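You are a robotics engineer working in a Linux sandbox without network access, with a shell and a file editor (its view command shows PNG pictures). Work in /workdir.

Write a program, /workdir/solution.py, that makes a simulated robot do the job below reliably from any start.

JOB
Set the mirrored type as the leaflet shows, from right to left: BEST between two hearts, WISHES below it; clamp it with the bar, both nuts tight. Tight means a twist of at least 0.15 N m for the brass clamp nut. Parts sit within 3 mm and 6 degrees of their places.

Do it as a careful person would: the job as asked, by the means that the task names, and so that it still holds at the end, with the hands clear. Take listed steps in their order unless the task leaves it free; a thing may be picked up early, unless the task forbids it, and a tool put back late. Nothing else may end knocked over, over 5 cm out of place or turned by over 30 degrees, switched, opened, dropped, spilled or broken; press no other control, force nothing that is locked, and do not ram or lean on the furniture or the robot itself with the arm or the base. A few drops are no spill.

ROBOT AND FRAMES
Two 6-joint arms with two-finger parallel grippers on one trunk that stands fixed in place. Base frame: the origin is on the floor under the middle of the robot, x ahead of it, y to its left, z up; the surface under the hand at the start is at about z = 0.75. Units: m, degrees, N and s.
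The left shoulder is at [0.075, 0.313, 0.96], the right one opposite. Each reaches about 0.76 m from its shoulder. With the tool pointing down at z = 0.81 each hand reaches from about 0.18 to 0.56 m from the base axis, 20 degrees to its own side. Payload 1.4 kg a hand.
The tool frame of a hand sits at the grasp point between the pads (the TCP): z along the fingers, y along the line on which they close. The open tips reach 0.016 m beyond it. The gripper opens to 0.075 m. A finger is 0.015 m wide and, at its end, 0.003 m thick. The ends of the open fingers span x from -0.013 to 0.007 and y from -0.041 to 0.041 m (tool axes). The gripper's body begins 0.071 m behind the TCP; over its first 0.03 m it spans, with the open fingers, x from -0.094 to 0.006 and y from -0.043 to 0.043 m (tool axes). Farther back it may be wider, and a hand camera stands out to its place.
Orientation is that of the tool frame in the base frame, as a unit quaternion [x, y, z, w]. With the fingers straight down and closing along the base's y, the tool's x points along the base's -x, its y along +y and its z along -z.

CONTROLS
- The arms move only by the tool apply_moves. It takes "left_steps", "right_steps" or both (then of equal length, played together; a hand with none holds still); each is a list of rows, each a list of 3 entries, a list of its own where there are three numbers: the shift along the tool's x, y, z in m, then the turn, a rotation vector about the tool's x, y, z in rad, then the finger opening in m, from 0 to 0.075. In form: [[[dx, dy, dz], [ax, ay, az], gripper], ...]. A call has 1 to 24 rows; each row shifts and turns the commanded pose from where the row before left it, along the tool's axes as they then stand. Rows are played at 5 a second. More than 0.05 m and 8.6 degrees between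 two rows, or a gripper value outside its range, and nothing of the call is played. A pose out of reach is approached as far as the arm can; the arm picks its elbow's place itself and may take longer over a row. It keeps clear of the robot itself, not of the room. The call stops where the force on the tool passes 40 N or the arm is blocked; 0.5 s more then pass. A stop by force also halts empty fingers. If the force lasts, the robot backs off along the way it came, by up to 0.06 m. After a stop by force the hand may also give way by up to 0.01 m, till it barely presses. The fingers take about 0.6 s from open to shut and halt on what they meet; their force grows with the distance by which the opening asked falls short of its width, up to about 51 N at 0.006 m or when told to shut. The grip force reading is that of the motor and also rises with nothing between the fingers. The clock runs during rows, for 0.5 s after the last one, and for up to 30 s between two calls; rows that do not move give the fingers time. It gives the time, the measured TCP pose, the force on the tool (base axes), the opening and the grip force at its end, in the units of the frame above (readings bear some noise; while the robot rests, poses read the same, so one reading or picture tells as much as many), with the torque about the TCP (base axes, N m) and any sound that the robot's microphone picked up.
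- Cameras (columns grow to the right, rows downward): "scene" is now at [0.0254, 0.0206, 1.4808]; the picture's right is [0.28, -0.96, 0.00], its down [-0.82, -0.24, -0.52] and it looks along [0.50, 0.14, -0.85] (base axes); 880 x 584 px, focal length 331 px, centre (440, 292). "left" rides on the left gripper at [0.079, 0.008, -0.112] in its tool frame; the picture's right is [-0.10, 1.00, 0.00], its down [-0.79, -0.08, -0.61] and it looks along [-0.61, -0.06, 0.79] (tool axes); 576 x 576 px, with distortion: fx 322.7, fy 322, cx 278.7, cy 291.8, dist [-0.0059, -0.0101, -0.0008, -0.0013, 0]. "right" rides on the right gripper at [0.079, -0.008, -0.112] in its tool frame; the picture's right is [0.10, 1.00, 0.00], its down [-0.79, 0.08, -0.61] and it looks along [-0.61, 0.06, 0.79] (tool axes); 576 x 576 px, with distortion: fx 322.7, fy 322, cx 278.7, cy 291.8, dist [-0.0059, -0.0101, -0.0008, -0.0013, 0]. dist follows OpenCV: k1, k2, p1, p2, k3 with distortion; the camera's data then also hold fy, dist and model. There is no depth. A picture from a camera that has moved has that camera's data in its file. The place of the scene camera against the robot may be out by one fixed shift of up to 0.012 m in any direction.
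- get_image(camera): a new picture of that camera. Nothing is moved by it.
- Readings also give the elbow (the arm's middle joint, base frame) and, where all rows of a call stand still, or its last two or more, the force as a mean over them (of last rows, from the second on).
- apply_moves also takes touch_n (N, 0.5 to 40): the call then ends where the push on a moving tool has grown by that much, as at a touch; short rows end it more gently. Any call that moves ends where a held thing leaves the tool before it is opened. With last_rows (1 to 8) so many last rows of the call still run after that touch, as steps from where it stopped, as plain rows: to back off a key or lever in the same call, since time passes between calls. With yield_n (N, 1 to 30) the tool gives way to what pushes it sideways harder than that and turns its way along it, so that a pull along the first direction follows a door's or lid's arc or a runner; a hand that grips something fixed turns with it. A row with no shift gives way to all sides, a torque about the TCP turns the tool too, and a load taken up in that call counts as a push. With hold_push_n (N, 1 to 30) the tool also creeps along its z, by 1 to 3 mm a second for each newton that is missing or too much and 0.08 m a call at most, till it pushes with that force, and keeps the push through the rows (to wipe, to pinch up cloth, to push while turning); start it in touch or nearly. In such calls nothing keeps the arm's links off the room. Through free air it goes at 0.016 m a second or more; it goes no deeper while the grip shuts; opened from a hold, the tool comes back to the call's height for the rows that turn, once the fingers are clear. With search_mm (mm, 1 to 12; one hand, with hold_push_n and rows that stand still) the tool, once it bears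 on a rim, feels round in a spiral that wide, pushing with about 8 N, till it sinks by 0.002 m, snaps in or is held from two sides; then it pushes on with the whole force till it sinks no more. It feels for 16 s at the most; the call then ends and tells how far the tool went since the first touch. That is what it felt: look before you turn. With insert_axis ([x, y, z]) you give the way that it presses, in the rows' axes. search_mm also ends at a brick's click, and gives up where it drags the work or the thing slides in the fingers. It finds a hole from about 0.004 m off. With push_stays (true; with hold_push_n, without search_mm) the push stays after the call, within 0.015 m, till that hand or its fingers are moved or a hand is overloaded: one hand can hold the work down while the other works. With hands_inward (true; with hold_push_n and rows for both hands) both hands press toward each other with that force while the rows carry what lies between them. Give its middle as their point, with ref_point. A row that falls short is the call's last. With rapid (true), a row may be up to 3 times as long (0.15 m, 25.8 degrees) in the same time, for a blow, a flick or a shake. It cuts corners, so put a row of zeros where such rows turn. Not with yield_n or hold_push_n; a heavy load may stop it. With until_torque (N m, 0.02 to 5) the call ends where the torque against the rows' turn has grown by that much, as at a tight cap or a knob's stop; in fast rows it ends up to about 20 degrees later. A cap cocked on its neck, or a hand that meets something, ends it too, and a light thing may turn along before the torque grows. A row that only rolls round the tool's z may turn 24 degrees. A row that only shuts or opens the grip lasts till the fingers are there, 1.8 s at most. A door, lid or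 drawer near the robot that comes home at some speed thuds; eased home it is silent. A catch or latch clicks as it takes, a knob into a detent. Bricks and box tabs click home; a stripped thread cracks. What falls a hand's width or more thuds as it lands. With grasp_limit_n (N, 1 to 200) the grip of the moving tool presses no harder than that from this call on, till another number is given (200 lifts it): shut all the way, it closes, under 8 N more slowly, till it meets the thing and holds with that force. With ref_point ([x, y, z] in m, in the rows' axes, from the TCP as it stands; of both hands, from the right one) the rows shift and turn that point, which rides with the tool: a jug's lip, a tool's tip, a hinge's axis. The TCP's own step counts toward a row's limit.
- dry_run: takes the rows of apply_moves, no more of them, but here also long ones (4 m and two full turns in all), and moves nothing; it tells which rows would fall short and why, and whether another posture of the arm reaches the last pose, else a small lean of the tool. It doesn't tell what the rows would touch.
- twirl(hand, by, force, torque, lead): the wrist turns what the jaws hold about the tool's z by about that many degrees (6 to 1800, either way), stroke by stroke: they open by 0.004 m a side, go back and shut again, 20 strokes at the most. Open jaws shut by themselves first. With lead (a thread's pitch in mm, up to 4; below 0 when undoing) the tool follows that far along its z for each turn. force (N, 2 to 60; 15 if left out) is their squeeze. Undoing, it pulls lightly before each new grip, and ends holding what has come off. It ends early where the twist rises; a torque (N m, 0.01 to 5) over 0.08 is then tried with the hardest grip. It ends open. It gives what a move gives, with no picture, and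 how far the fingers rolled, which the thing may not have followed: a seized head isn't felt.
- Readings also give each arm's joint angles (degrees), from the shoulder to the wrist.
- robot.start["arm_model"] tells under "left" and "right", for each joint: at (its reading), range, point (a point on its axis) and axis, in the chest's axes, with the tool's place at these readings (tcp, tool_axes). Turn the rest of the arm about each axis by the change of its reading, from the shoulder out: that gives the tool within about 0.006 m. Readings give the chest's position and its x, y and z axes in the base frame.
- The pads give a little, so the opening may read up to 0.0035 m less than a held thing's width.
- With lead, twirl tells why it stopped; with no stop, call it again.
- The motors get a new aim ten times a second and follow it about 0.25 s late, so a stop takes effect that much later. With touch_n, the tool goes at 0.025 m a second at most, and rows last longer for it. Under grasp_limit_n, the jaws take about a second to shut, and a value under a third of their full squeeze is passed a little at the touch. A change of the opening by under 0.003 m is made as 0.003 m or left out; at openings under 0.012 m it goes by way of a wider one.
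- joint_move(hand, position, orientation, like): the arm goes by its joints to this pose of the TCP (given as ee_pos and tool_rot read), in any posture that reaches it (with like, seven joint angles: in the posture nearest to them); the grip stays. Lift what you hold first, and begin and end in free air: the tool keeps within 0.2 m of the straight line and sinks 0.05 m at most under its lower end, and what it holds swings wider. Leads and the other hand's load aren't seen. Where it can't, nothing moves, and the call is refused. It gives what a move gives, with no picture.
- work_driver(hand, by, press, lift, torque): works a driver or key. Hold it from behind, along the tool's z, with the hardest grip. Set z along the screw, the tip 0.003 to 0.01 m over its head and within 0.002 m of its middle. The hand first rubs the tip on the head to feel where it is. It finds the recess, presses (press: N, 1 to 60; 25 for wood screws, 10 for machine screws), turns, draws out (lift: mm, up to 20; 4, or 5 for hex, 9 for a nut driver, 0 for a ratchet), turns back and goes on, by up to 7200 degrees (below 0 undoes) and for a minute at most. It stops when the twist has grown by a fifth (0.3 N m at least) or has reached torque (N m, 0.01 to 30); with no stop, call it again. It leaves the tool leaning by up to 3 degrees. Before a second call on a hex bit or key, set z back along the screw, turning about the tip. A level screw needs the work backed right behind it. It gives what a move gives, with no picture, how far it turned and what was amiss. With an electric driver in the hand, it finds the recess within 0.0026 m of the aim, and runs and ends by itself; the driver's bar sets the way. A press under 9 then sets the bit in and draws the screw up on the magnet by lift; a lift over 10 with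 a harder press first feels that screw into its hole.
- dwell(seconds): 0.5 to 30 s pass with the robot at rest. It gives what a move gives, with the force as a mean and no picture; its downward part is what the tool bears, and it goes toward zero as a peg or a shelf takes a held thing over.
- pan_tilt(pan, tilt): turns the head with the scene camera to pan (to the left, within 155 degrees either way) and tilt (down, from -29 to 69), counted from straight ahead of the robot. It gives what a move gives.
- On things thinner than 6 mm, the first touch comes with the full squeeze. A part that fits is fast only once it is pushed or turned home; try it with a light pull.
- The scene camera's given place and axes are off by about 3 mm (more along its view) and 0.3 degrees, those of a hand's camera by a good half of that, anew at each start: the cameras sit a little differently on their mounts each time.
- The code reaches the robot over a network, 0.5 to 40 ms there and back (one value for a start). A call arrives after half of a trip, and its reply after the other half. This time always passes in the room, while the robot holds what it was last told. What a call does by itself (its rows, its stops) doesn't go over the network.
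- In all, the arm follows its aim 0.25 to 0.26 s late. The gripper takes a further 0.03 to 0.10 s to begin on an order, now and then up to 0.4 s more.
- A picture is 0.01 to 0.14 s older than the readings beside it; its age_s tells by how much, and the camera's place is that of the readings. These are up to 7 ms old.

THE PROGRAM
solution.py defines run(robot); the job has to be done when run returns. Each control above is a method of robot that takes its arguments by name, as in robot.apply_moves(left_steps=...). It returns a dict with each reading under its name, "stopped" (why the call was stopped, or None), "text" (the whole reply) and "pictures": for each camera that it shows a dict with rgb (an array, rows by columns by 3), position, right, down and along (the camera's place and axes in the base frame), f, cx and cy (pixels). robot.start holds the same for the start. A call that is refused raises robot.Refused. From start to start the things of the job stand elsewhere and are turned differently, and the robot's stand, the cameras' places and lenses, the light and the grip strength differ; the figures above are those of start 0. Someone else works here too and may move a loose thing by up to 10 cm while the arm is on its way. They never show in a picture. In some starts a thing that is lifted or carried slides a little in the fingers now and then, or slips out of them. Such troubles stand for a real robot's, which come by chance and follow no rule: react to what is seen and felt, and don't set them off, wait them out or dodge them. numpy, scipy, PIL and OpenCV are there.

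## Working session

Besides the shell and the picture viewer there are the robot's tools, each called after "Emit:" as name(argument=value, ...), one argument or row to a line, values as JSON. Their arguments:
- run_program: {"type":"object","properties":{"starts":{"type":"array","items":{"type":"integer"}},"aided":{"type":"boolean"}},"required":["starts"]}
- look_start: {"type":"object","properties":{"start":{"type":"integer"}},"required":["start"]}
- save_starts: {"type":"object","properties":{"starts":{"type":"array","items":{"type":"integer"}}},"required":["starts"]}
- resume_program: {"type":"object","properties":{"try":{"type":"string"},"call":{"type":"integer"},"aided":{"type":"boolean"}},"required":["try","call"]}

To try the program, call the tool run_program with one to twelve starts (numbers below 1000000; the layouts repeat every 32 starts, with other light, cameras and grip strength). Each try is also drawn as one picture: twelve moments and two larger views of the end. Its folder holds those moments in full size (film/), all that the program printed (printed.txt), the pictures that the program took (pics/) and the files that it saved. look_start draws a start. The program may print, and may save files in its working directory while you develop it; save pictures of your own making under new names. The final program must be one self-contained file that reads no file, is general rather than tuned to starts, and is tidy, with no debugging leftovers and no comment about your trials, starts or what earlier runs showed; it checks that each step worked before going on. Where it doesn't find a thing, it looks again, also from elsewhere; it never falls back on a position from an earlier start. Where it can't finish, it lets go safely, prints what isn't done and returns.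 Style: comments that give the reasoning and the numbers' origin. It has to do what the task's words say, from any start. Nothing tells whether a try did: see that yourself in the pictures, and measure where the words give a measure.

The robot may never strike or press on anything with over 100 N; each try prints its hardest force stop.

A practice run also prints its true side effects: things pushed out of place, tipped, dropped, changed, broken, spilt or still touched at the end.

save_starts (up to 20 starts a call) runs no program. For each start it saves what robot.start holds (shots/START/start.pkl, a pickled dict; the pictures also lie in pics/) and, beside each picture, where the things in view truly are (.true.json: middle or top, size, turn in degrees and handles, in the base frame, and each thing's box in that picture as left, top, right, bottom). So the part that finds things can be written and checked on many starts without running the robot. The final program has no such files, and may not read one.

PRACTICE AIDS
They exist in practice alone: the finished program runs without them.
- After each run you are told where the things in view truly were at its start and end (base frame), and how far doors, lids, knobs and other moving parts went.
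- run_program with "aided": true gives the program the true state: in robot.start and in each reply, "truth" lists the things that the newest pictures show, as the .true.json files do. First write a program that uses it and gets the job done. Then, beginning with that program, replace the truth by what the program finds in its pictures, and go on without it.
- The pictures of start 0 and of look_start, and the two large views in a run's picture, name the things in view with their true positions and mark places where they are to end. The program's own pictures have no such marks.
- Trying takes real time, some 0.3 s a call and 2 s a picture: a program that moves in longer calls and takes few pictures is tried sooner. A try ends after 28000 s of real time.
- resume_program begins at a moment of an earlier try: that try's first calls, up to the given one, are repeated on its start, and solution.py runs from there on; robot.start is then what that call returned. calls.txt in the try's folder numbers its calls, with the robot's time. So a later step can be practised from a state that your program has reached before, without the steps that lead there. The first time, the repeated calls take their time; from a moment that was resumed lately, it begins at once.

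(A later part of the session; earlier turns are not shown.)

Emit:
run_program(
  starts=[219571,604252,257601,40012,214833,102326,91024,202782,268942,730327],
)

```text
start 219571: the program ran to its end; ended at 1453 s after 958 calls; force stops 0; side effects: none; picture: runs/045_start219571/film.png
truly, at the start (base frame, m): heart type block middle [0.444, 0.264, 0.774], turned -134.0 degrees; letter b type block middle [0.596, -0.172, 0.774], turned 32.0 degrees; letter e type block middle [0.549, 0.223, 0.774], turned 21.0 degrees; letter s type block middle [0.537, -0.179, 0.774], turned 53.0 degrees; letter t type block middle [0.603, 0.332, 0.77], turned -146.0 degrees; heart type block middle [0.603, -0.243, 0.774], turned 159.0 degrees; letter w type block middle [0.463, 0.342, 0.76], turned 68.0 degrees; letter i type block middle [0.395, -0.178, 0.765], turned 172.0 degrees; letter s type block middle [0.531, -0.376, 0.764], turned 6.0 degrees; letter h type block middle [0.458, -0.321, 0.774], turned 141.0 degrees; letter e type block middle [0.599, 0.17, 0.774], turned -90.0 degrees; letter s type block middle [0.419, 0.206, 0.76], turned 170.0 degrees; clamp bar middle [0.601, -0.01, 0.771], turned -90.0 degrees; brass clamp nut middle [0.577, -0.351, 0.762], turned -4.0 degrees; brass clamp nut middle [0.38, -0.284, 0.755], turned -105.0 degrees; letter n type block middle [0.479, 0.17, 0.774], turned -90.0 degrees
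truly, at the end (base frame, m): heart type block middle [0.527, 0.051, 0.78], turned -90.0 degrees; letter b type block middle [0.527, -0.045, 0.78], turned -90.0 degrees; letter e type block middle [0.527, -0.021, 0.78], turned -90.0 degrees; letter s type block middle [0.527, 0.003, 0.78], turned -90.0 degrees; letter t type block middle [0.527, 0.027, 0.78], turned -90.0 degrees; heart type block middle [0.527, -0.069, 0.78], turned -89.0 degrees; letter w type block middle [0.483, -0.069, 0.78], turned -90.0 degrees; letter i type block middle [0.483, -0.045, 0.78], turned -90.0 degrees; letter s type block middle [0.483, 0.051, 0.78], turned -90.0 degrees; letter h type block middle [0.483, 0.003, 0.78], turned -90.0 degrees; letter e type block middle [0.483, 0.027, 0.78], turned -90.0 degrees; letter s type block middle [0.483, -0.021, 0.78], turned -91.0 degrees; clamp bar middle [0.504, -0.008, 0.777], turned -90.0 degrees; brass clamp nut middle [0.505, 0.099, 0.785], turned -27.0 degrees; brass clamp nut middle [0.505, -0.117, 0.786], turned 73.0 degrees; letter a type block middle [0.539, 0.281, 0.774], turned -90.0 degrees
truly, parts that move: desk top left drawer slides from 0 (shut) to 330 (open) mm: 0 at the start, 0 to 0 on the way, 0 at the end; desk top right drawer slides from 0 (shut) to 330 (open) mm: 0 at the start, 0 to 0 on the way, 0 at the end
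Planning anew: the W block lies otherwise than it seemed.
Planning anew: the S block lies otherwise than it seemed.
Planning anew: the nut lies otherwise than it seemed.
The type is set and clamped, and both nuts are tight.

start 604252: the program ran to its end; ended at 1198 s after 784 calls; force stops 0; side effects: none; picture: runs/045_start604252/film.png
truly, at the start (base frame, m): heart type block middle [0.535, 0.32, 0.774], turned -157.0 degrees; letter b type block middle [0.375, -0.227, 0.77], turned -111.0 degrees; letter e type block middle [0.501, 0.263, 0.774], turned 76.0 degrees; letter s type block middle [0.528, -0.151, 0.774], turned -137.0 degrees; letter t type block middle [0.353, 0.327, 0.76], turned -164.0 degrees; heart type block middle [0.4, -0.132, 0.774], turned 142.0 degrees; letter w type block middle [0.442, 0.315, 0.774], turned -86.0 degrees; letter i type block middle [0.461, -0.188, 0.774], turned -44.0 degrees; letter s type block middle [0.252, -0.186, 0.765], turned 81.0 degrees; letter h type block middle [0.557, -0.209, 0.774], turned -60.0 degrees; letter e type block middle [0.549, 0.22, 0.774], turned -90.0 degrees; letter s type block middle [0.544, 0.392, 0.76], turned -51.0 degrees; clamp bar middle [0.551, 0.04, 0.771], turned -90.0 degrees; brass clamp nut middle [0.53, -0.273, 0.764], turned 59.0 degrees; brass clamp nut middle [0.428, -0.31, 0.755], turned -76.0 degrees; letter a type block middle [0.489, 0.33, 0.774], turned -90.0 degrees
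truly, at the end (base frame, m): heart type block middle [0.476, 0.101, 0.78], turned -89.0 degrees; letter b type block middle [0.476, 0.005, 0.78], turned -90.0 degrees; letter e type block middle [0.476, 0.029, 0.78], turned -90.0 degrees; letter s type block middle [0.476, 0.054, 0.78], turned -90.0 degrees; letter t type block middle [0.476, 0.077, 0.78], turned -90.0 degrees; heart type block middle [0.476, -0.019, 0.78], turned -90.0 degrees; letter w type block middle [0.432, -0.019, 0.78], turned -89.0 degrees; letter i type block middle [0.432, 0.005, 0.78], turned 90.0 degrees; letter s type block middle [0.432, 0.029, 0.78], turned -90.0 degrees; letter h type block middle [0.432, 0.053, 0.78], turned -90.0 degrees; letter e type block middle [0.432, 0.077, 0.78], turned -90.0 degrees; letter s type block middle [0.432, 0.101, 0.78], turned -90.0 degrees; clamp bar middle [0.453, 0.041, 0.777], turned -90.0 degrees; brass clamp nut middle [0.454, 0.149, 0.785], turned -115.0 degrees; brass clamp nut middle [0.454, -0.067, 0.786], turned 150.0 degrees; letter a type block middle [0.489, 0.331, 0.774], turned -90.0 degrees
The type is set and clamped, and both nuts are tight.

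start 257601: the program ran to its end; ended at 1450 s after 974 calls; force stops 0; side effects: none; picture: runs/045_start257601/film.png
truly, at the start (base frame, m): heart type block middle [0.428, 0.391, 0.76], turned -54.0 degrees; letter b type block middle [0.283, -0.138, 0.765], turned 76.0 degrees; letter e type block middle [0.478, 0.399, 0.76], turned -45.0 degrees; letter s type block middle [0.457, -0.2, 0.774], turned -20.0 degrees; letter t type block middle [0.533, 0.31, 0.774], turned 25.0 degrees; heart type block middle [0.554, -0.192, 0.774], turned 18.0 degrees; letter w type block middle [0.54, 0.396, 0.76], turned -19.0 degrees; letter i type block middle [0.336, -0.197, 0.765], turned -63.0 degrees; letter s type block middle [0.353, -0.142, 0.765], turned 65.0 degrees; letter h type block middle [0.451, -0.139, 0.774], turned 180.0 degrees; letter e type block middle [0.604, 0.181, 0.76], turned -120.0 degrees; letter s type block middle [0.427, 0.302, 0.774], turned 22.0 degrees; clamp bar middle [0.551, 0.04, 0.771], turned -90.0 degrees; brass clamp nut middle [0.513, -0.144, 0.764], turned -68.0 degrees; brass clamp nut middle [0.264, -0.246, 0.755], turned -175.0 degrees; letter a type block middle [0.489, 0.33, 0.774], turned -90.0 degrees
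truly, at the end (base frame, m): heart type block middle [0.476, 0.101, 0.78], turned -90.0 degrees; letter b type block middle [0.476, 0.005, 0.78], turned -90.0 degrees; letter e type block middle [0.476, 0.03, 0.78], turned -90.0 degrees; letter s type block middle [0.432, 0.101, 0.78], turned -90.0 degrees; letter t type block middle [0.476, 0.078, 0.78], turned -90.0 degrees; heart type block middle [0.476, -0.019, 0.78], turned -90.0 degrees; letter w type block middle [0.432, -0.019, 0.78], turned -90.0 degrees; letter i type block middle [0.432, 0.005, 0.78], turned 90.0 degrees; letter s type block middle [0.432, 0.029, 0.78], turned -90.0 degrees; letter h type block middle [0.432, 0.053, 0.78], turned -90.0 degrees; letter e type block middle [0.432, 0.077, 0.78], turned -90.0 degrees; letter s type block middle [0.476, 0.053, 0.78], turned -90.0 degrees; clamp bar middle [0.453, 0.041, 0.777], turned -90.0 degrees; brass clamp nut middle [0.454, -0.067, 0.786], turned 166.0 degrees; brass clamp nut middle [0.454, 0.149, 0.785], turned 18.0 degrees; letter a type block middle [0.489, 0.331, 0.774], turned -90.0 degrees
Trying again: the right hand was stopped: stopped in row 1 (right hand): the held thing left the tool; the commanded pose is now the measured one.
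Trying again: the block isn't where it should be.
Planning anew: the heart block lies otherwise than it seemed.
Planning anew: the E block lies otherwise than it seemed.
Planning anew: the W block lies otherwise than it seemed.
Planning anew: the E block lies otherwise than it seemed.
Trying again: the right hand was stopped: stopped in row 9 (right hand): the held thing left the tool; the commanded pose is now the measured one.
Planning anew: the nut lies otherwise than it seemed.
Trying again: the nut isn't where it should be.
The type is set and clamped, and both nuts are tight.

start 40012: the program ran to its end; ended at 1191 s after 804 calls; force stops 0; side effects: none; picture: runs/045_start40012/film.png
truly, at the start (base frame, m): heart type block middle [0.429, 0.275, 0.774], turned -90.0 degrees; letter b type block middle [0.549, -0.147, 0.774], turned 0.0 degrees; letter e type block middle [0.549, 0.33, 0.774], turned -90.0 degrees; letter s type block middle [0.298, -0.135, 0.765], turned -134.0 degrees; letter t type block middle [0.558, 0.288, 0.774], turned 0.0 degrees; heart type block middle [0.511, -0.269, 0.774], turned 10.0 degrees; letter w type block middle [0.36, 0.312, 0.76], turned 109.0 degrees; letter i type block middle [0.426, -0.217, 0.774], turned -154.0 degrees; letter s type block middle [0.505, -0.175, 0.774], turned -66.0 degrees; letter h type block middle [0.391, -0.152, 0.774], turned -178.0 degrees; letter e type block middle [0.549, 0.22, 0.774], turned -90.0 degrees; letter s type block middle [0.505, 0.391, 0.76], turned 79.0 degrees; clamp bar middle [0.551, 0.04, 0.771], turned -90.0 degrees; brass clamp nut middle [0.427, -0.28, 0.764], turned 166.0 degrees; brass clamp nut middle [0.436, -0.156, 0.764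], turned -75.0 degrees; letter n type block middle [0.429, 0.22, 0.774], turned -90.0 degrees
truly, at the end (base frame, m): heart type block middle [0.476, -0.019, 0.78], turned -90.0 degrees; letter b type block middle [0.476, 0.005, 0.78], turned -89.0 degrees; letter e type block middle [0.432, 0.077, 0.78], turned -90.0 degrees; letter s type block middle [0.476, 0.053, 0.78], turned -90.0 degrees; letter t type block middle [0.476, 0.078, 0.78], turned -90.0 degrees; heart type block middle [0.476, 0.101, 0.78], turned -90.0 degrees; letter w type block middle [0.432, -0.019, 0.78], turned -90.0 degrees; letter i type block middle [0.432, 0.005, 0.78], turned -90.0 degrees; letter s type block middle [0.432, 0.029, 0.78], turned -90.0 degrees; letter h type block middle [0.432, 0.053, 0.78], turned -90.0 degrees; letter e type block middle [0.476, 0.029, 0.78], turned -90.0 degrees; letter s type block middle [0.432, 0.101, 0.78], turned -90.0 degrees; clamp bar middle [0.453, 0.042, 0.777], turned -90.0 degrees; brass clamp nut middle [0.454, -0.067, 0.786], turned 60.0 degrees; brass clamp nut middle [0.454, 0.149, 0.785], turned -13.0 degrees; letter a type block middle [0.489, 0.331, 0.774], turned -90.0 degrees
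Planning anew: the S block lies otherwise than it seemed.
Planning anew: the W block lies otherwise than it seemed.
Trying again: the nut isn't where it should be.
The type is set and clamped, and both nuts are tight.

start 214833: the program ran to its end; ended at 1298 s after 837 calls; force stops 0; side effects: none; picture: runs/045_start214833/film.png
truly, at the start (base frame, m): heart type block middle [0.355, 0.306, 0.764], turned -105.0 degrees; letter b type block middle [0.377, -0.314, 0.76], turned 69.0 degrees; letter e type block middle [0.559, 0.193, 0.774], turned 140.0 degrees; letter s type block middle [0.45, -0.236, 0.774], turned 144.0 degrees; letter t type block middle [0.549, 0.275, 0.774], turned -90.0 degrees; heart type block middle [0.294, -0.135, 0.765], turned 28.0 degrees; letter w type block middle [0.404, 0.381, 0.771], turned 142.0 degrees; letter i type block middle [0.284, -0.185, 0.765], turned 119.0 degrees; letter s type block middle [0.543, -0.147, 0.774], turned -22.0 degrees; letter h type block middle [0.467, -0.315, 0.76], turned 122.0 degrees; letter e type block middle [0.505, 0.274, 0.774], turned 100.0 degrees; letter s type block middle [0.429, 0.33, 0.774], turned -90.0 degrees; clamp bar middle [0.551, 0.04, 0.771], turned -90.0 degrees; brass clamp nut middle [0.435, -0.153, 0.764], turned 117.0 degrees; brass clamp nut middle [0.381, -0.234, 0.758], turned 139.0 degrees; letter n type block middle [0.429, 0.22, 0.774], turned -90.0 degrees
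truly, at the end (base frame, m): heart type block middle [0.476, 0.101, 0.78], turned -90.0 degrees; letter b type block middle [0.476, 0.005, 0.78], turned -90.0 degrees; letter e type block middle [0.432, 0.077, 0.78], turned -90.0 degrees; letter s type block middle [0.476, 0.053, 0.78], turned -90.0 degrees; letter t type block middle [0.476, 0.077, 0.78], turned -90.0 degrees; heart type block middle [0.476, -0.018, 0.78], turned -90.0 degrees; letter w type block middle [0.432, -0.019, 0.78], turned -90.0 degrees; letter i type block middle [0.432, 0.005, 0.78], turned -90.0 degrees; letter s type block middle [0.432, 0.102, 0.78], turned -90.0 degrees; letter h type block middle [0.432, 0.053, 0.78], turned -90.0 degrees; letter e type block middle [0.476, 0.029, 0.78], turned -90.0 degrees; letter s type block middle [0.432, 0.029, 0.78], turned -90.0 degrees; clamp bar middle [0.453, 0.041, 0.777], turned -90.0 degrees; brass clamp nut middle [0.454, -0.067, 0.786], turned -152.0 degrees; brass clamp nut middle [0.454, 0.149, 0.785], turned 162.0 degrees; letter a type block middle [0.489, 0.331, 0.774], turned -90.0 degrees
Trying again: the block isn't where it should be.
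Planning anew: the H block lies otherwise than it seemed.
Planning anew: the heart block lies otherwise than it seemed.
The type is set and clamped, and both nuts are tight.

start 102326: the program ran to its end; ended at 1326 s after 904 calls; force stops 0; side effects: none; picture: runs/045_start102326/film.png
truly, at the start (base frame, m): heart type block middle [0.49, 0.243, 0.76], turned -6.0 degrees; letter b type block middle [0.456, -0.456, 0.769], turned 161.0 degrees; letter e type block middle [0.599, 0.18, 0.774], turned -90.0 degrees; letter s type block middle [0.586, -0.283, 0.774], turned 111.0 degrees; letter t type block middle [0.487, 0.119, 0.774], turned 46.0 degrees; heart type block middle [0.549, -0.475, 0.76], turned 73.0 degrees; letter w type block middle [0.454, 0.246, 0.76], turned 123.0 degrees; letter i type block middle [0.536, -0.314, 0.774], turned -44.0 degrees; letter s type block middle [0.359, -0.29, 0.765], turned 127.0 degrees; letter h type block middle [0.46, -0.273, 0.774], turned -42.0 degrees; letter e type block middle [0.554, 0.137, 0.774], turned -144.0 degrees; letter s type block middle [0.564, 0.218, 0.774], turned 82.0 degrees; clamp bar middle [0.601, -0.11, 0.771], turned -90.0 degrees; brass clamp nut middle [0.518, -0.403, 0.764], turned 67.0 degrees; brass clamp nut middle [0.605, -0.367, 0.764], turned 23.0 degrees; desk top left drawer middle [0.462, 0.439, 0.636], slid to 0.0 (shut 0.0, open 0.33)
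truly, at the end (base frame, m): heart type block middle [0.526, -0.17, 0.78], turned -90.0 degrees; letter b type block middle [0.526, -0.146, 0.78], turned -90.0 degrees; letter e type block middle [0.483, -0.073, 0.78], turned -91.0 degrees; letter s type block middle [0.482, -0.121, 0.78], turned -90.0 degrees; letter t type block middle [0.526, -0.073, 0.78], turned -90.0 degrees; heart type block middle [0.527, -0.05, 0.78], turned -90.0 degrees; letter w type block middle [0.482, -0.169, 0.78], turned -90.0 degrees; letter i type block middle [0.482, -0.145, 0.78], turned 90.0 degrees; letter s type block middle [0.526, -0.098, 0.78], turned -90.0 degrees; letter h type block middle [0.482, -0.097, 0.78], turned -90.0 degrees; letter e type block middle [0.526, -0.122, 0.78], turned -90.0 degrees; letter s type block middle [0.483, -0.049, 0.78], turned -90.0 degrees; clamp bar middle [0.504, -0.109, 0.777], turned -90.0 degrees; brass clamp nut middle [0.505, -0.001, 0.785], turned 17.0 degrees; brass clamp nut middle [0.504, -0.217, 0.786], turned 107.0 degrees; desk top left drawer middle [0.462, 0.439, 0.636], slid to 0.0 (shut 0.0, open 0.33)
truly, parts that move: desk top left drawer slides from 0 (shut) to 330 (open) mm: 0 at the start, 0 to 0 on the way, 0 at the end; desk top right drawer slides from 0 (shut) to 330 (open) mm: 0 at the start, 0 to 0 on the way, 0 at the end
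Planning anew: the W block lies otherwise than it seemed.
Planning anew: the heart block lies otherwise than it seemed.
Planning anew: the nut lies otherwise than it seemed.
Planning anew: the nut lies otherwise than it seemed.
The type is set and clamped, and both nuts are tight.

start 91024: the program ran to its end; ended at 1640 s after 1082 calls; force stops 0; side effects: none; picture: runs/045_start91024/film.png
truly, at the start (base frame, m): heart type block middle [0.479, 0.275, 0.774], turned -90.0 degrees; letter b type block middle [0.514, -0.125, 0.774], turned 47.0 degrees; letter e type block middle [0.595, 0.355, 0.774], turned -48.0 degrees; letter s type block middle [0.405, -0.176, 0.765], turned 84.0 degrees; letter t type block middle [0.543, 0.389, 0.76], turned 89.0 degrees; heart type block middle [0.456, -0.325, 0.76], turned 10.0 degrees; letter w type block middle [0.605, 0.263, 0.774], turned -2.0 degrees; letter i type block middle [0.592, -0.308, 0.765], turned -76.0 degrees; letter s type block middle [0.58, -0.153, 0.774], turned 114.0 degrees; letter h type block middle [0.52, -0.226, 0.774], turned 166.0 degrees; letter e type block middle [0.482, 0.324, 0.774], turned 114.0 degrees; letter s type block middle [0.481, 0.391, 0.76], turned 105.0 degrees; clamp bar middle [0.601, 0.04, 0.771], turned -90.0 degrees; brass clamp nut middle [0.441, -0.239, 0.764], turned -88.0 degrees; brass clamp nut middle [0.578, -0.198, 0.764], turned -102.0 degrees; letter n type block middle [0.479, 0.22, 0.774], turned -90.0 degrees
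truly, at the end (base frame, m): heart type block middle [0.526, -0.019, 0.78], turned -90.0 degrees; letter b type block middle [0.526, 0.005, 0.78], turned -90.0 degrees; letter e type block middle [0.526, 0.029, 0.78], turned -90.0 degrees; letter s type block middle [0.526, 0.053, 0.78], turned -90.0 degrees; letter t type block middle [0.526, 0.077, 0.78], turned -90.0 degrees; heart type block middle [0.527, 0.101, 0.78], turned -90.0 degrees; letter w type block middle [0.482, -0.019, 0.78], turned -90.0 degrees; letter i type block middle [0.482, 0.005, 0.78], turned 90.0 degrees; letter s type block middle [0.482, 0.101, 0.78], turned -90.0 degrees; letter h type block middle [0.482, 0.053, 0.78], turned -90.0 degrees; letter e type block middle [0.482, 0.077, 0.78], turned -90.0 degrees; letter s type block middle [0.482, 0.029, 0.78], turned -90.0 degrees; clamp bar middle [0.504, 0.041, 0.777], turned -90.0 degrees; brass clamp nut middle [0.505, -0.067, 0.786], turned 101.0 degrees; brass clamp nut middle [0.505, 0.149, 0.785], turned 168.0 degrees; letter a type block middle [0.539, 0.331, 0.774], turned -90.0 degrees
truly, parts that move: desk top right drawer slides from 0 (shut) to 330 (open) mm: 0 at the start, 0 to 0 on the way, 0 at the end
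Planning anew: the heart block lies otherwise than it seemed.
Planning anew: the S block lies otherwise than it seemed.
Planning anew: the T block lies otherwise than it seemed.
Trying again: something was in the way of the H block.
Trying again: the left hand was stopped: stopped in row 1 (left hand): the held thing left the tool; the commanded pose is now the measured one.
Trying again: the nut isn't where it should be.
The type is set and clamped, and both nuts are tight.

start 202782: the program ran to its end; ended at 1451 s after 987 calls; force stops 0; side effects: none; picture: runs/045_start202782/film.png
truly, at the start (base frame, m): heart type block middle [0.43, 0.261, 0.774], turned -6.0 degrees; letter b type block middle [0.329, -0.222, 0.765], turned 45.0 degrees; letter e type block middle [0.419, 0.384, 0.769], turned -178.0 degrees; letter s type block middle [0.516, -0.314, 0.76], turned -50.0 degrees; letter t type block middle [0.549, 0.275, 0.774], turned -90.0 degrees; heart type block middle [0.368, -0.152, 0.76], turned 167.0 degrees; letter w type block middle [0.377, 0.23, 0.77], turned -126.0 degrees; letter i type block middle [0.535, -0.143, 0.774], turned -8.0 degrees; letter s type block middle [0.517, -0.251, 0.774], turned -113.0 degrees; letter h type block middle [0.436, -0.172, 0.774], turned -107.0 degrees; letter e type block middle [0.404, 0.311, 0.774], turned 148.0 degrees; letter s type block middle [0.478, 0.369, 0.774], turned -108.0 degrees; clamp bar middle [0.551, 0.04, 0.771], turned -90.0 degrees; brass clamp nut middle [0.403, -0.269, 0.764], turned -151.0 degrees; brass clamp nut middle [0.454, -0.235, 0.764], turned -59.0 degrees; letter n type block middle [0.429, 0.22, 0.774], turned -90.0 degrees
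truly, at the end (base frame, m): heart type block middle [0.476, -0.019, 0.78], turned -90.0 degrees; letter b type block middle [0.476, 0.005, 0.78], turned -90.0 degrees; letter e type block middle [0.432, 0.077, 0.78], turned -90.0 degrees; letter s type block middle [0.432, 0.101, 0.78], turned -90.0 degrees; letter t type block middle [0.476, 0.077, 0.78], turned -90.0 degrees; heart type block middle [0.476, 0.101, 0.78], turned -90.0 degrees; letter w type block middle [0.432, -0.019, 0.78], turned -90.0 degrees; letter i type block middle [0.432, 0.005, 0.78], turned 90.0 degrees; letter s type block middle [0.476, 0.053, 0.78], turned -90.0 degrees; letter h type block middle [0.432, 0.053, 0.78], turned -90.0 degrees; letter e type block middle [0.476, 0.029, 0.78], turned -90.0 degrees; letter s type block middle [0.432, 0.029, 0.78], turned -90.0 degrees; clamp bar middle [0.453, 0.042, 0.777], turned -90.0 degrees; brass clamp nut middle [0.454, -0.066, 0.786], turned -179.0 degrees; brass clamp nut middle [0.454, 0.15, 0.785], turned -24.0 degrees; letter a type block middle [0.489, 0.331, 0.774], turned -90.0 degrees
Trying again: the S block isn't where it should be.
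Planning anew: the heart block lies otherwise than it seemed.
Trying again: the W block didn't go into its pocket.
Planning anew: the S block lies otherwise than it seemed.
The type is set and clamped, and both nuts are tight.

start 268942: the program ran to its end; ended at 1515 s after 1014 calls; force stops 0; side effects: none; picture: runs/045_start268942/film.png
truly, at the start (base frame, m): heart type block middle [0.461, 0.26, 0.774], turned 104.0 degrees; letter b type block middle [0.45, -0.174, 0.774], turned 28.0 degrees; letter e type block middle [0.541, 0.226, 0.774], turned 62.0 degrees; letter s type block middle [0.426, -0.272, 0.77], turned -132.0 degrees; letter t type block middle [0.6, 0.137, 0.774], turned 91.0 degrees; heart type block middle [0.544, -0.293, 0.774], turned 66.0 degrees; letter w type block middle [0.417, 0.335, 0.76], turned 118.0 degrees; letter i type block middle [0.413, -0.349, 0.76], turned 78.0 degrees; letter s type block middle [0.517, -0.172, 0.774], turned 74.0 degrees; letter h type block middle [0.546, -0.234, 0.774], turned -134.0 degrees; letter e type block middle [0.405, 0.225, 0.76], turned -96.0 degrees; letter s type block middle [0.548, 0.346, 0.76], turned 134.0 degrees; clamp bar middle [0.601, -0.01, 0.771], turned -90.0 degrees; brass clamp nut middle [0.598, -0.303, 0.764], turned 45.0 degrees; brass clamp nut middle [0.482, -0.23, 0.764], turned 133.0 degrees; letter n type block middle [0.479, 0.17, 0.774], turned -90.0 degrees
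truly, at the end (base frame, m): heart type block middle [0.526, -0.069, 0.78], turned -90.0 degrees; letter b type block middle [0.526, -0.045, 0.78], turned -90.0 degrees; letter e type block middle [0.526, -0.021, 0.78], turned -90.0 degrees; letter s type block middle [0.526, 0.003, 0.78], turned -90.0 degrees; letter t type block middle [0.526, 0.027, 0.78], turned -89.0 degrees; heart type block middle [0.526, 0.051, 0.78], turned -90.0 degrees; letter w type block middle [0.482, -0.069, 0.78], turned -90.0 degrees; letter i type block middle [0.482, -0.044, 0.78], turned 90.0 degrees; letter s type block middle [0.482, 0.052, 0.78], turned -90.0 degrees; letter h type block middle [0.482, 0.003, 0.78], turned -90.0 degrees; letter e type block middle [0.482, 0.028, 0.78], turned -91.0 degrees; letter s type block middle [0.482, -0.021, 0.78], turned -90.0 degrees; clamp bar middle [0.503, -0.008, 0.777], turned -90.0 degrees; brass clamp nut middle [0.504, 0.099, 0.785], turned 122.0 degrees; brass clamp nut middle [0.504, -0.117, 0.786], turned -60.0 degrees; letter a type block middle [0.539, 0.281, 0.774], turned -90.0 degrees
truly, parts that move: desk top left drawer slides from 0 (shut) to 330 (open) mm: 0 at the start, 0 to 0 on the way, 0 at the end; desk top right drawer slides from 0 (shut) to 330 (open) mm: 0 at the start, 0 to 0 on the way, 0 at the end
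Planning anew: the S block lies otherwise than it seemed.
Trying again: the block isn't where it should be.
Planning anew: the W block lies otherwise than it seemed.
Trying again: the W block isn't where it should be.
Planning anew: the W block lies otherwise than it seemed.
Planning anew: the I block lies otherwise than it seemed.
The type is set and clamped, and both nuts are tight.

start 730327: the program ran to its end; ended at 1209 s after 794 calls; force stops 0; side effects: none; picture: runs/045_start730327/film.png
truly, at the start (base frame, m): heart type block middle [0.443, 0.284, 0.774], turned 109.0 degrees; letter b type block middle [0.44, -0.199, 0.774], turned -24.0 degrees; letter e type block middle [0.549, 0.33, 0.774], turned -90.0 degrees; letter s type block middle [0.427, -0.143, 0.774], turned 54.0 degrees; letter t type block middle [0.549, 0.275, 0.774], turned -90.0 degrees; heart type block middle [0.515, -0.171, 0.774], turned 146.0 degrees; letter w type block middle [0.511, 0.369, 0.774], turned 92.0 degrees; letter i type block middle [0.224, -0.172, 0.765], turned -68.0 degrees; letter s type block middle [0.449, -0.309, 0.765], turned -95.0 degrees; letter h type block middle [0.504, -0.233, 0.774], turned 38.0 degrees; letter e type block middle [0.549, 0.22, 0.774], turned -90.0 degrees; letter s type block middle [0.441, 0.357, 0.774], turned -63.0 degrees; clamp bar middle [0.551, 0.04, 0.771], turned -90.0 degrees; brass clamp nut middle [0.287, -0.158, 0.755], turned 54.0 degrees; brass clamp nut middle [0.393, -0.238, 0.764], turned -143.0 degrees; letter n type block middle [0.429, 0.22, 0.774], turned -90.0 degrees
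truly, at the end (base frame, m): heart type block middle [0.476, 0.101, 0.78], turned -90.0 degrees; letter b type block middle [0.476, 0.005, 0.78], turned -90.0 degrees; letter e type block middle [0.432, 0.077, 0.78], turned -90.0 degrees; letter s type block middle [0.432, 0.101, 0.78], turned -90.0 degrees; letter t type block middle [0.476, 0.077, 0.78], turned -90.0 degrees; heart type block middle [0.476, -0.019, 0.78], turned -90.0 degrees; letter w type block middle [0.432, -0.019, 0.78], turned -90.0 degrees; letter i type block middle [0.432, 0.005, 0.78], turned -90.0 degrees; letter s type block middle [0.476, 0.053, 0.78], turned -90.0 degrees; letter h type block middle [0.432, 0.053, 0.78], turned -90.0 degrees; letter e type block middle [0.476, 0.029, 0.78], turned -90.0 degrees; letter s type block middle [0.432, 0.029, 0.78], turned -90.0 degrees; clamp bar middle [0.453, 0.041, 0.777], turned -90.0 degrees; brass clamp nut middle [0.454, -0.067, 0.786], turned 91.0 degrees; brass clamp nut middle [0.454, 0.149, 0.785], turned -91.0 degrees; letter a type block middle [0.489, 0.331, 0.774], turned -90.0 degrees
The type is set and clamped, and both nuts are tight.
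```

```bash
cd /workdir
grep -n -i "symmetr\|half a turn\|either way" solution.py | head -30
```

```text
1832:    """Of each grip for setting the block in pocket k; an I may go in either way round."""
2339:        # The seat is soft: the twist builds up over half a turn. There it is read every few degrees, and the
```

View /workdir/runs/045_start257601/film.png

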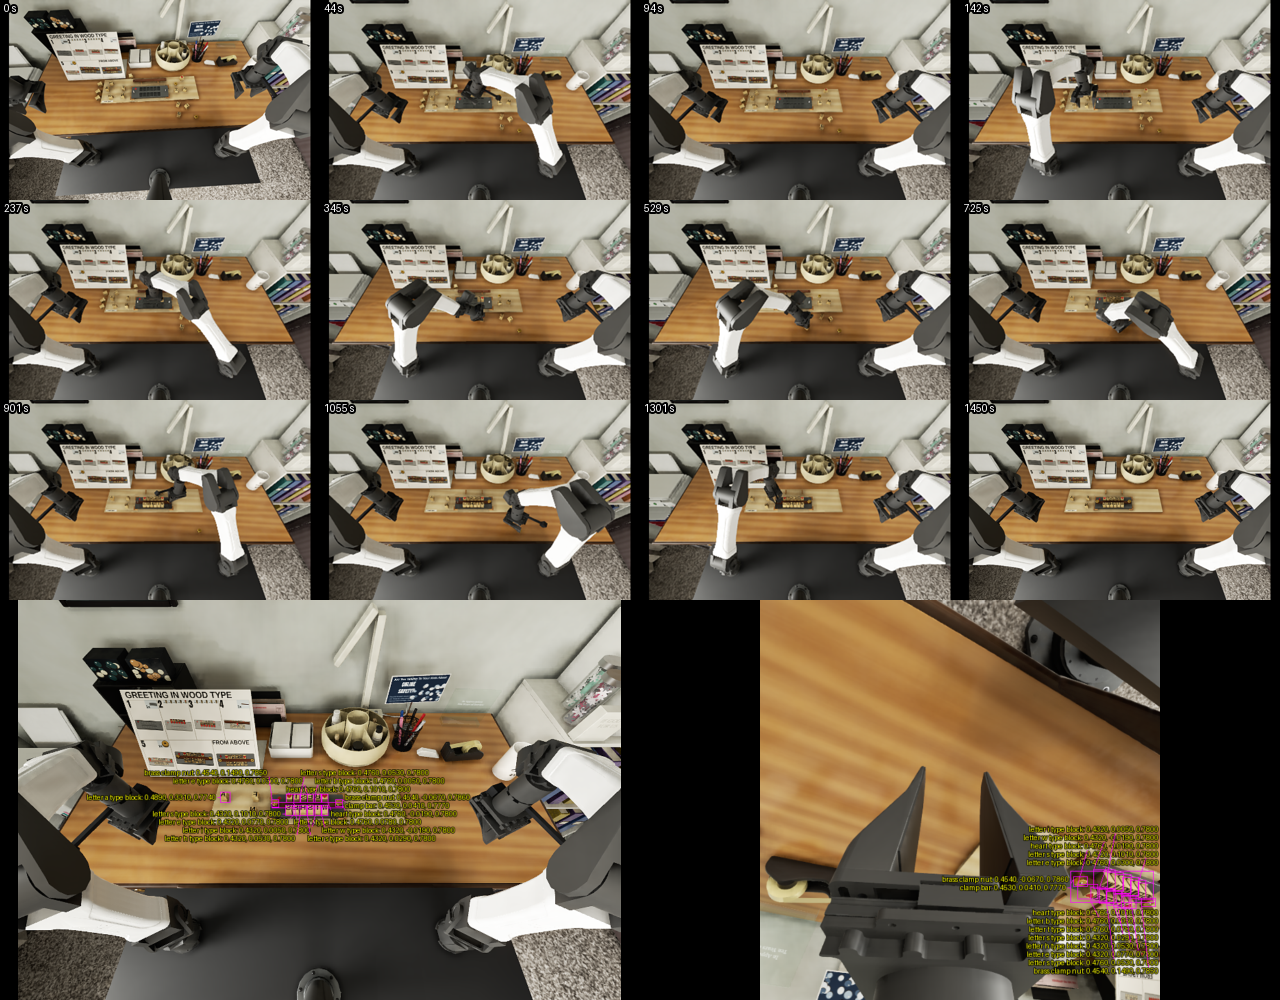

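```bash
cd /workdir && sed -n 1,140p src/b_shapes.py; ls runs/045_start257601 runs/045_start257601/pics | head -40; ls runs/045_start257601/pics | wc -l
```

```text
# ---------------------------------------------------------------- solid shapes
# A box is a pose and three half sizes.

def box(low, high, unit_length=MM):
    low, high = np.array(low) * unit_length, np.array(high) * unit_length
    return pose(pos=(low + high) / 2), np.abs(high - low) / 2


def placed(T, boxes):
    return [(T @ frame, half) for frame, half in boxes]


SIGNS = np.array(list(itertools.product((-1, 1), repeat=3)))


def corners(boxes):
    return np.concatenate([apply(frame, SIGNS * half) for frame, half in boxes])


def gaps(points, boxes, limit=0.03):
    """Each point's distance from the nearest box, below 0 inside one, and no more than limit."""
    flat = points.reshape(-1, 3)
    out = np.full(len(flat), limit)
    x, y, z = np.ascontiguousarray(flat.T)
    for frame, half in boxes:
        middle, span = frame[:3, 3], np.abs(frame[:3, :3]) @ half + limit
        near = np.flatnonzero((np.abs(y - middle[1]) < span[1]) & (z < middle[2] + span[2]))
        near = near[np.abs(x[near] - middle[0]) < span[0]]
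        if len(near):
            beyond = np.abs((flat[near] - middle) @ frame[:3, :3]) - half
            gap = np.linalg.norm(np.maximum(beyond, 0), axis=1) + np.minimum(beyond.max(1), 0)
            out[near] = np.minimum(out[near], gap)
    return out.reshape(points.shape[:-1])


def in_sight(points, eye, boxes):
    """Which points an eye, or eyes of shape (n, 1, 3), see past the boxes. Points on a box's
    surface count as outside it."""
    seen = True
    for frame, half in boxes:
        start, way = apply(inv(frame), points), (eye - points) @ frame[:3, :3] + 1e-9
        a, b = (0.1 * MM - half - start) / way, (half - 0.1 * MM - start) / way
        low, high = np.minimum(a, b), np.maximum(a, b)
        enter = np.maximum(np.maximum(low[..., 0], low[..., 1]), low[..., 2])
        leave = np.minimum(np.minimum(high[..., 0], high[..., 1]), high[..., 2])
        seen = seen & ((enter > leave) | (leave < 0) | (enter > 1))
    return seen


# A finger as the other hand's camera shows it, in mm and tool axes: at each z, how far it reaches
# back along x and how thick it is. Its front edge is straight, at x = 7.
FINGER = np.array([[-62, -90, 25], [-50, -90, 24], [-36, -70, 18], [-22, -45, 12], [-12, -34, 7],
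                   [0, -21, 5], [17, -4, 2.5]])
FINGER_FRONT = 7


def finger_points(gap, side, levels):
    points = []
    for z in levels:
        back, thick = (np.interp(z, FINGER[:, 0], FINGER[:, k]) for k in (1, 2))
        for x in np.linspace(back, FINGER_FRONT, int((FINGER_FRONT - back) / (7 if z > -20 else 14)) + 2):
            points += [[x * MM, side * (gap / 2 + y * MM), z * MM] for y in (0, thick)]
    return np.array(points)


def gripper_points(gap):
    """Points on the outside of the hand, and for each the distance that it should keep."""
    fingers = np.concatenate([finger_points(gap, side, (17, 11, 4, -4, -12, -22, -36, -50)) for side in (-1, 1)])
    body = [(x, y, z) for x in np.linspace(-94, 7, 5) for y in (-45, -15, 15, 45) for z in (-55, -85)]
    wrist = [(-44 + 36 * np.cos(a), 36 * np.sin(a), z) for a in np.arange(8) * np.pi / 4 for z in (-130, -195)]
    camera = [(x, y, z) for x, z in ((92, -105), (74, -108), (104, -128), (45, -112)) for y in (-20, 0, 20)]
    points = np.concatenate([fingers, np.array(body + wrist + camera) * MM])
    # The tips are steered by sight; farther up, an error of 2 degrees in the hand's lean adds to that.
    return points, np.minimum(1.5 * MM + 0.035 * np.linalg.norm(points - [0, 0, 0.017], axis=1), 6 * MM)
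runs/045_start257601:
calls.txt
film
film.png
pics
printed.txt
solution.py

runs/045_start257601/pics:
000_left.json
000_left.png
000_right.json
000_right.png
000_scene.json
000_scene.png
004_scene.json
004_scene.png
007_left.json
007_left.png
010_left.json
010_left.png
012_left.json
012_left.png
015_left.json
015_left.png
017_left.json
017_left.png
020_left.json
020_left.png
022_left.json
022_left.png
025_left.json
025_left.png
030_right.json
030_right.png
032_right.json
032_right.png
035_right.json
035_right.png
037_right.json
444
```

```bash
cd /workdir && cat src/0_doc.py; sed -n 1825,1850p solution.py
```

```text
"""Sets the mirrored type in the chase, lays the clamp bar over it and tightens both nuts.

The head's camera finds the chase. The arms' readings are some degrees off, so each arm is first
calibrated on pictures of the chase. The parts are found by fitting edge models to the hand cameras'
pictures, and each is looked at again before it is gripped, while it is held and after it is put down.
The arms are soft, which is put to use: blocks, bar and nuts are led home by a few newtons.

Lengths are in metres unless they are multiplied by MM; angles are in degrees, joints in radians.
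"""
    the chase's top."""
    R = about(EZ, twist) @ about(EX, -tilt[0]) @ about(EY, -tilt[1])
    corner = POCKETS[k] + CORNER * [1, 1, 0] + np.array([inside[0], -inside[1], height]) * MM
    return pose(R, corner - R @ CORNER)


def setting_costs(hands, world, part, k):
    """Of each grip for setting the block in pocket k; an I may go in either way round."""
    grips, options = GRIPS[Block], []
    across = grips.widths == Block.jaws[0].width * MM      # only across the body is there room for the fingers
    for turn in (np.eye(4), HALF_TURN)[:1 + (part.glyph in ("I", None))]:
        T, besides = world.chase @ seat(k) @ turn, np.full(grips.costs.shape, np.inf)
        # The fingers widen toward the hand, and 3 mm off they would come down on the next block.
        spare = finger_room(T @ grips.tools[across], (2 * BODY_HALF - 6) * MM, world.type_boxes) / MM
        besides[across] = np.where(spare > 0.8, np.clip((4 - spare) / 3, 0, 1) + 2 * (spare < 1.5), np.inf)
        # Tilted and sunk into the pocket, a hand that leans may come down on the chase.
        tilted = world.chase @ cornered(k, INSIDE, -5, full_tilt(world, k)) @ turn @ grips.tools
        open_to = np.isfinite(besides)
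        spare = world.clearance(tilted[open_to], 2 * BODY_HALF * MM, [part], limit=0.007) / MM
        besides[open_to] += 0.3 * np.maximum(0, -spare)
        # Upright, the hand only has to rise till the fingers are off the block.
        options.append(grip_costs(hands, world, part, T, 6 * MM, besides, rise=20 * MM)
                       + 0.5 * np.array([strain(hand, tilted, 64) for hand in hands])
                       + 1.2 * obliqueness(hands[0], tilted) ** 6)
    return np.min(options, 0)
```

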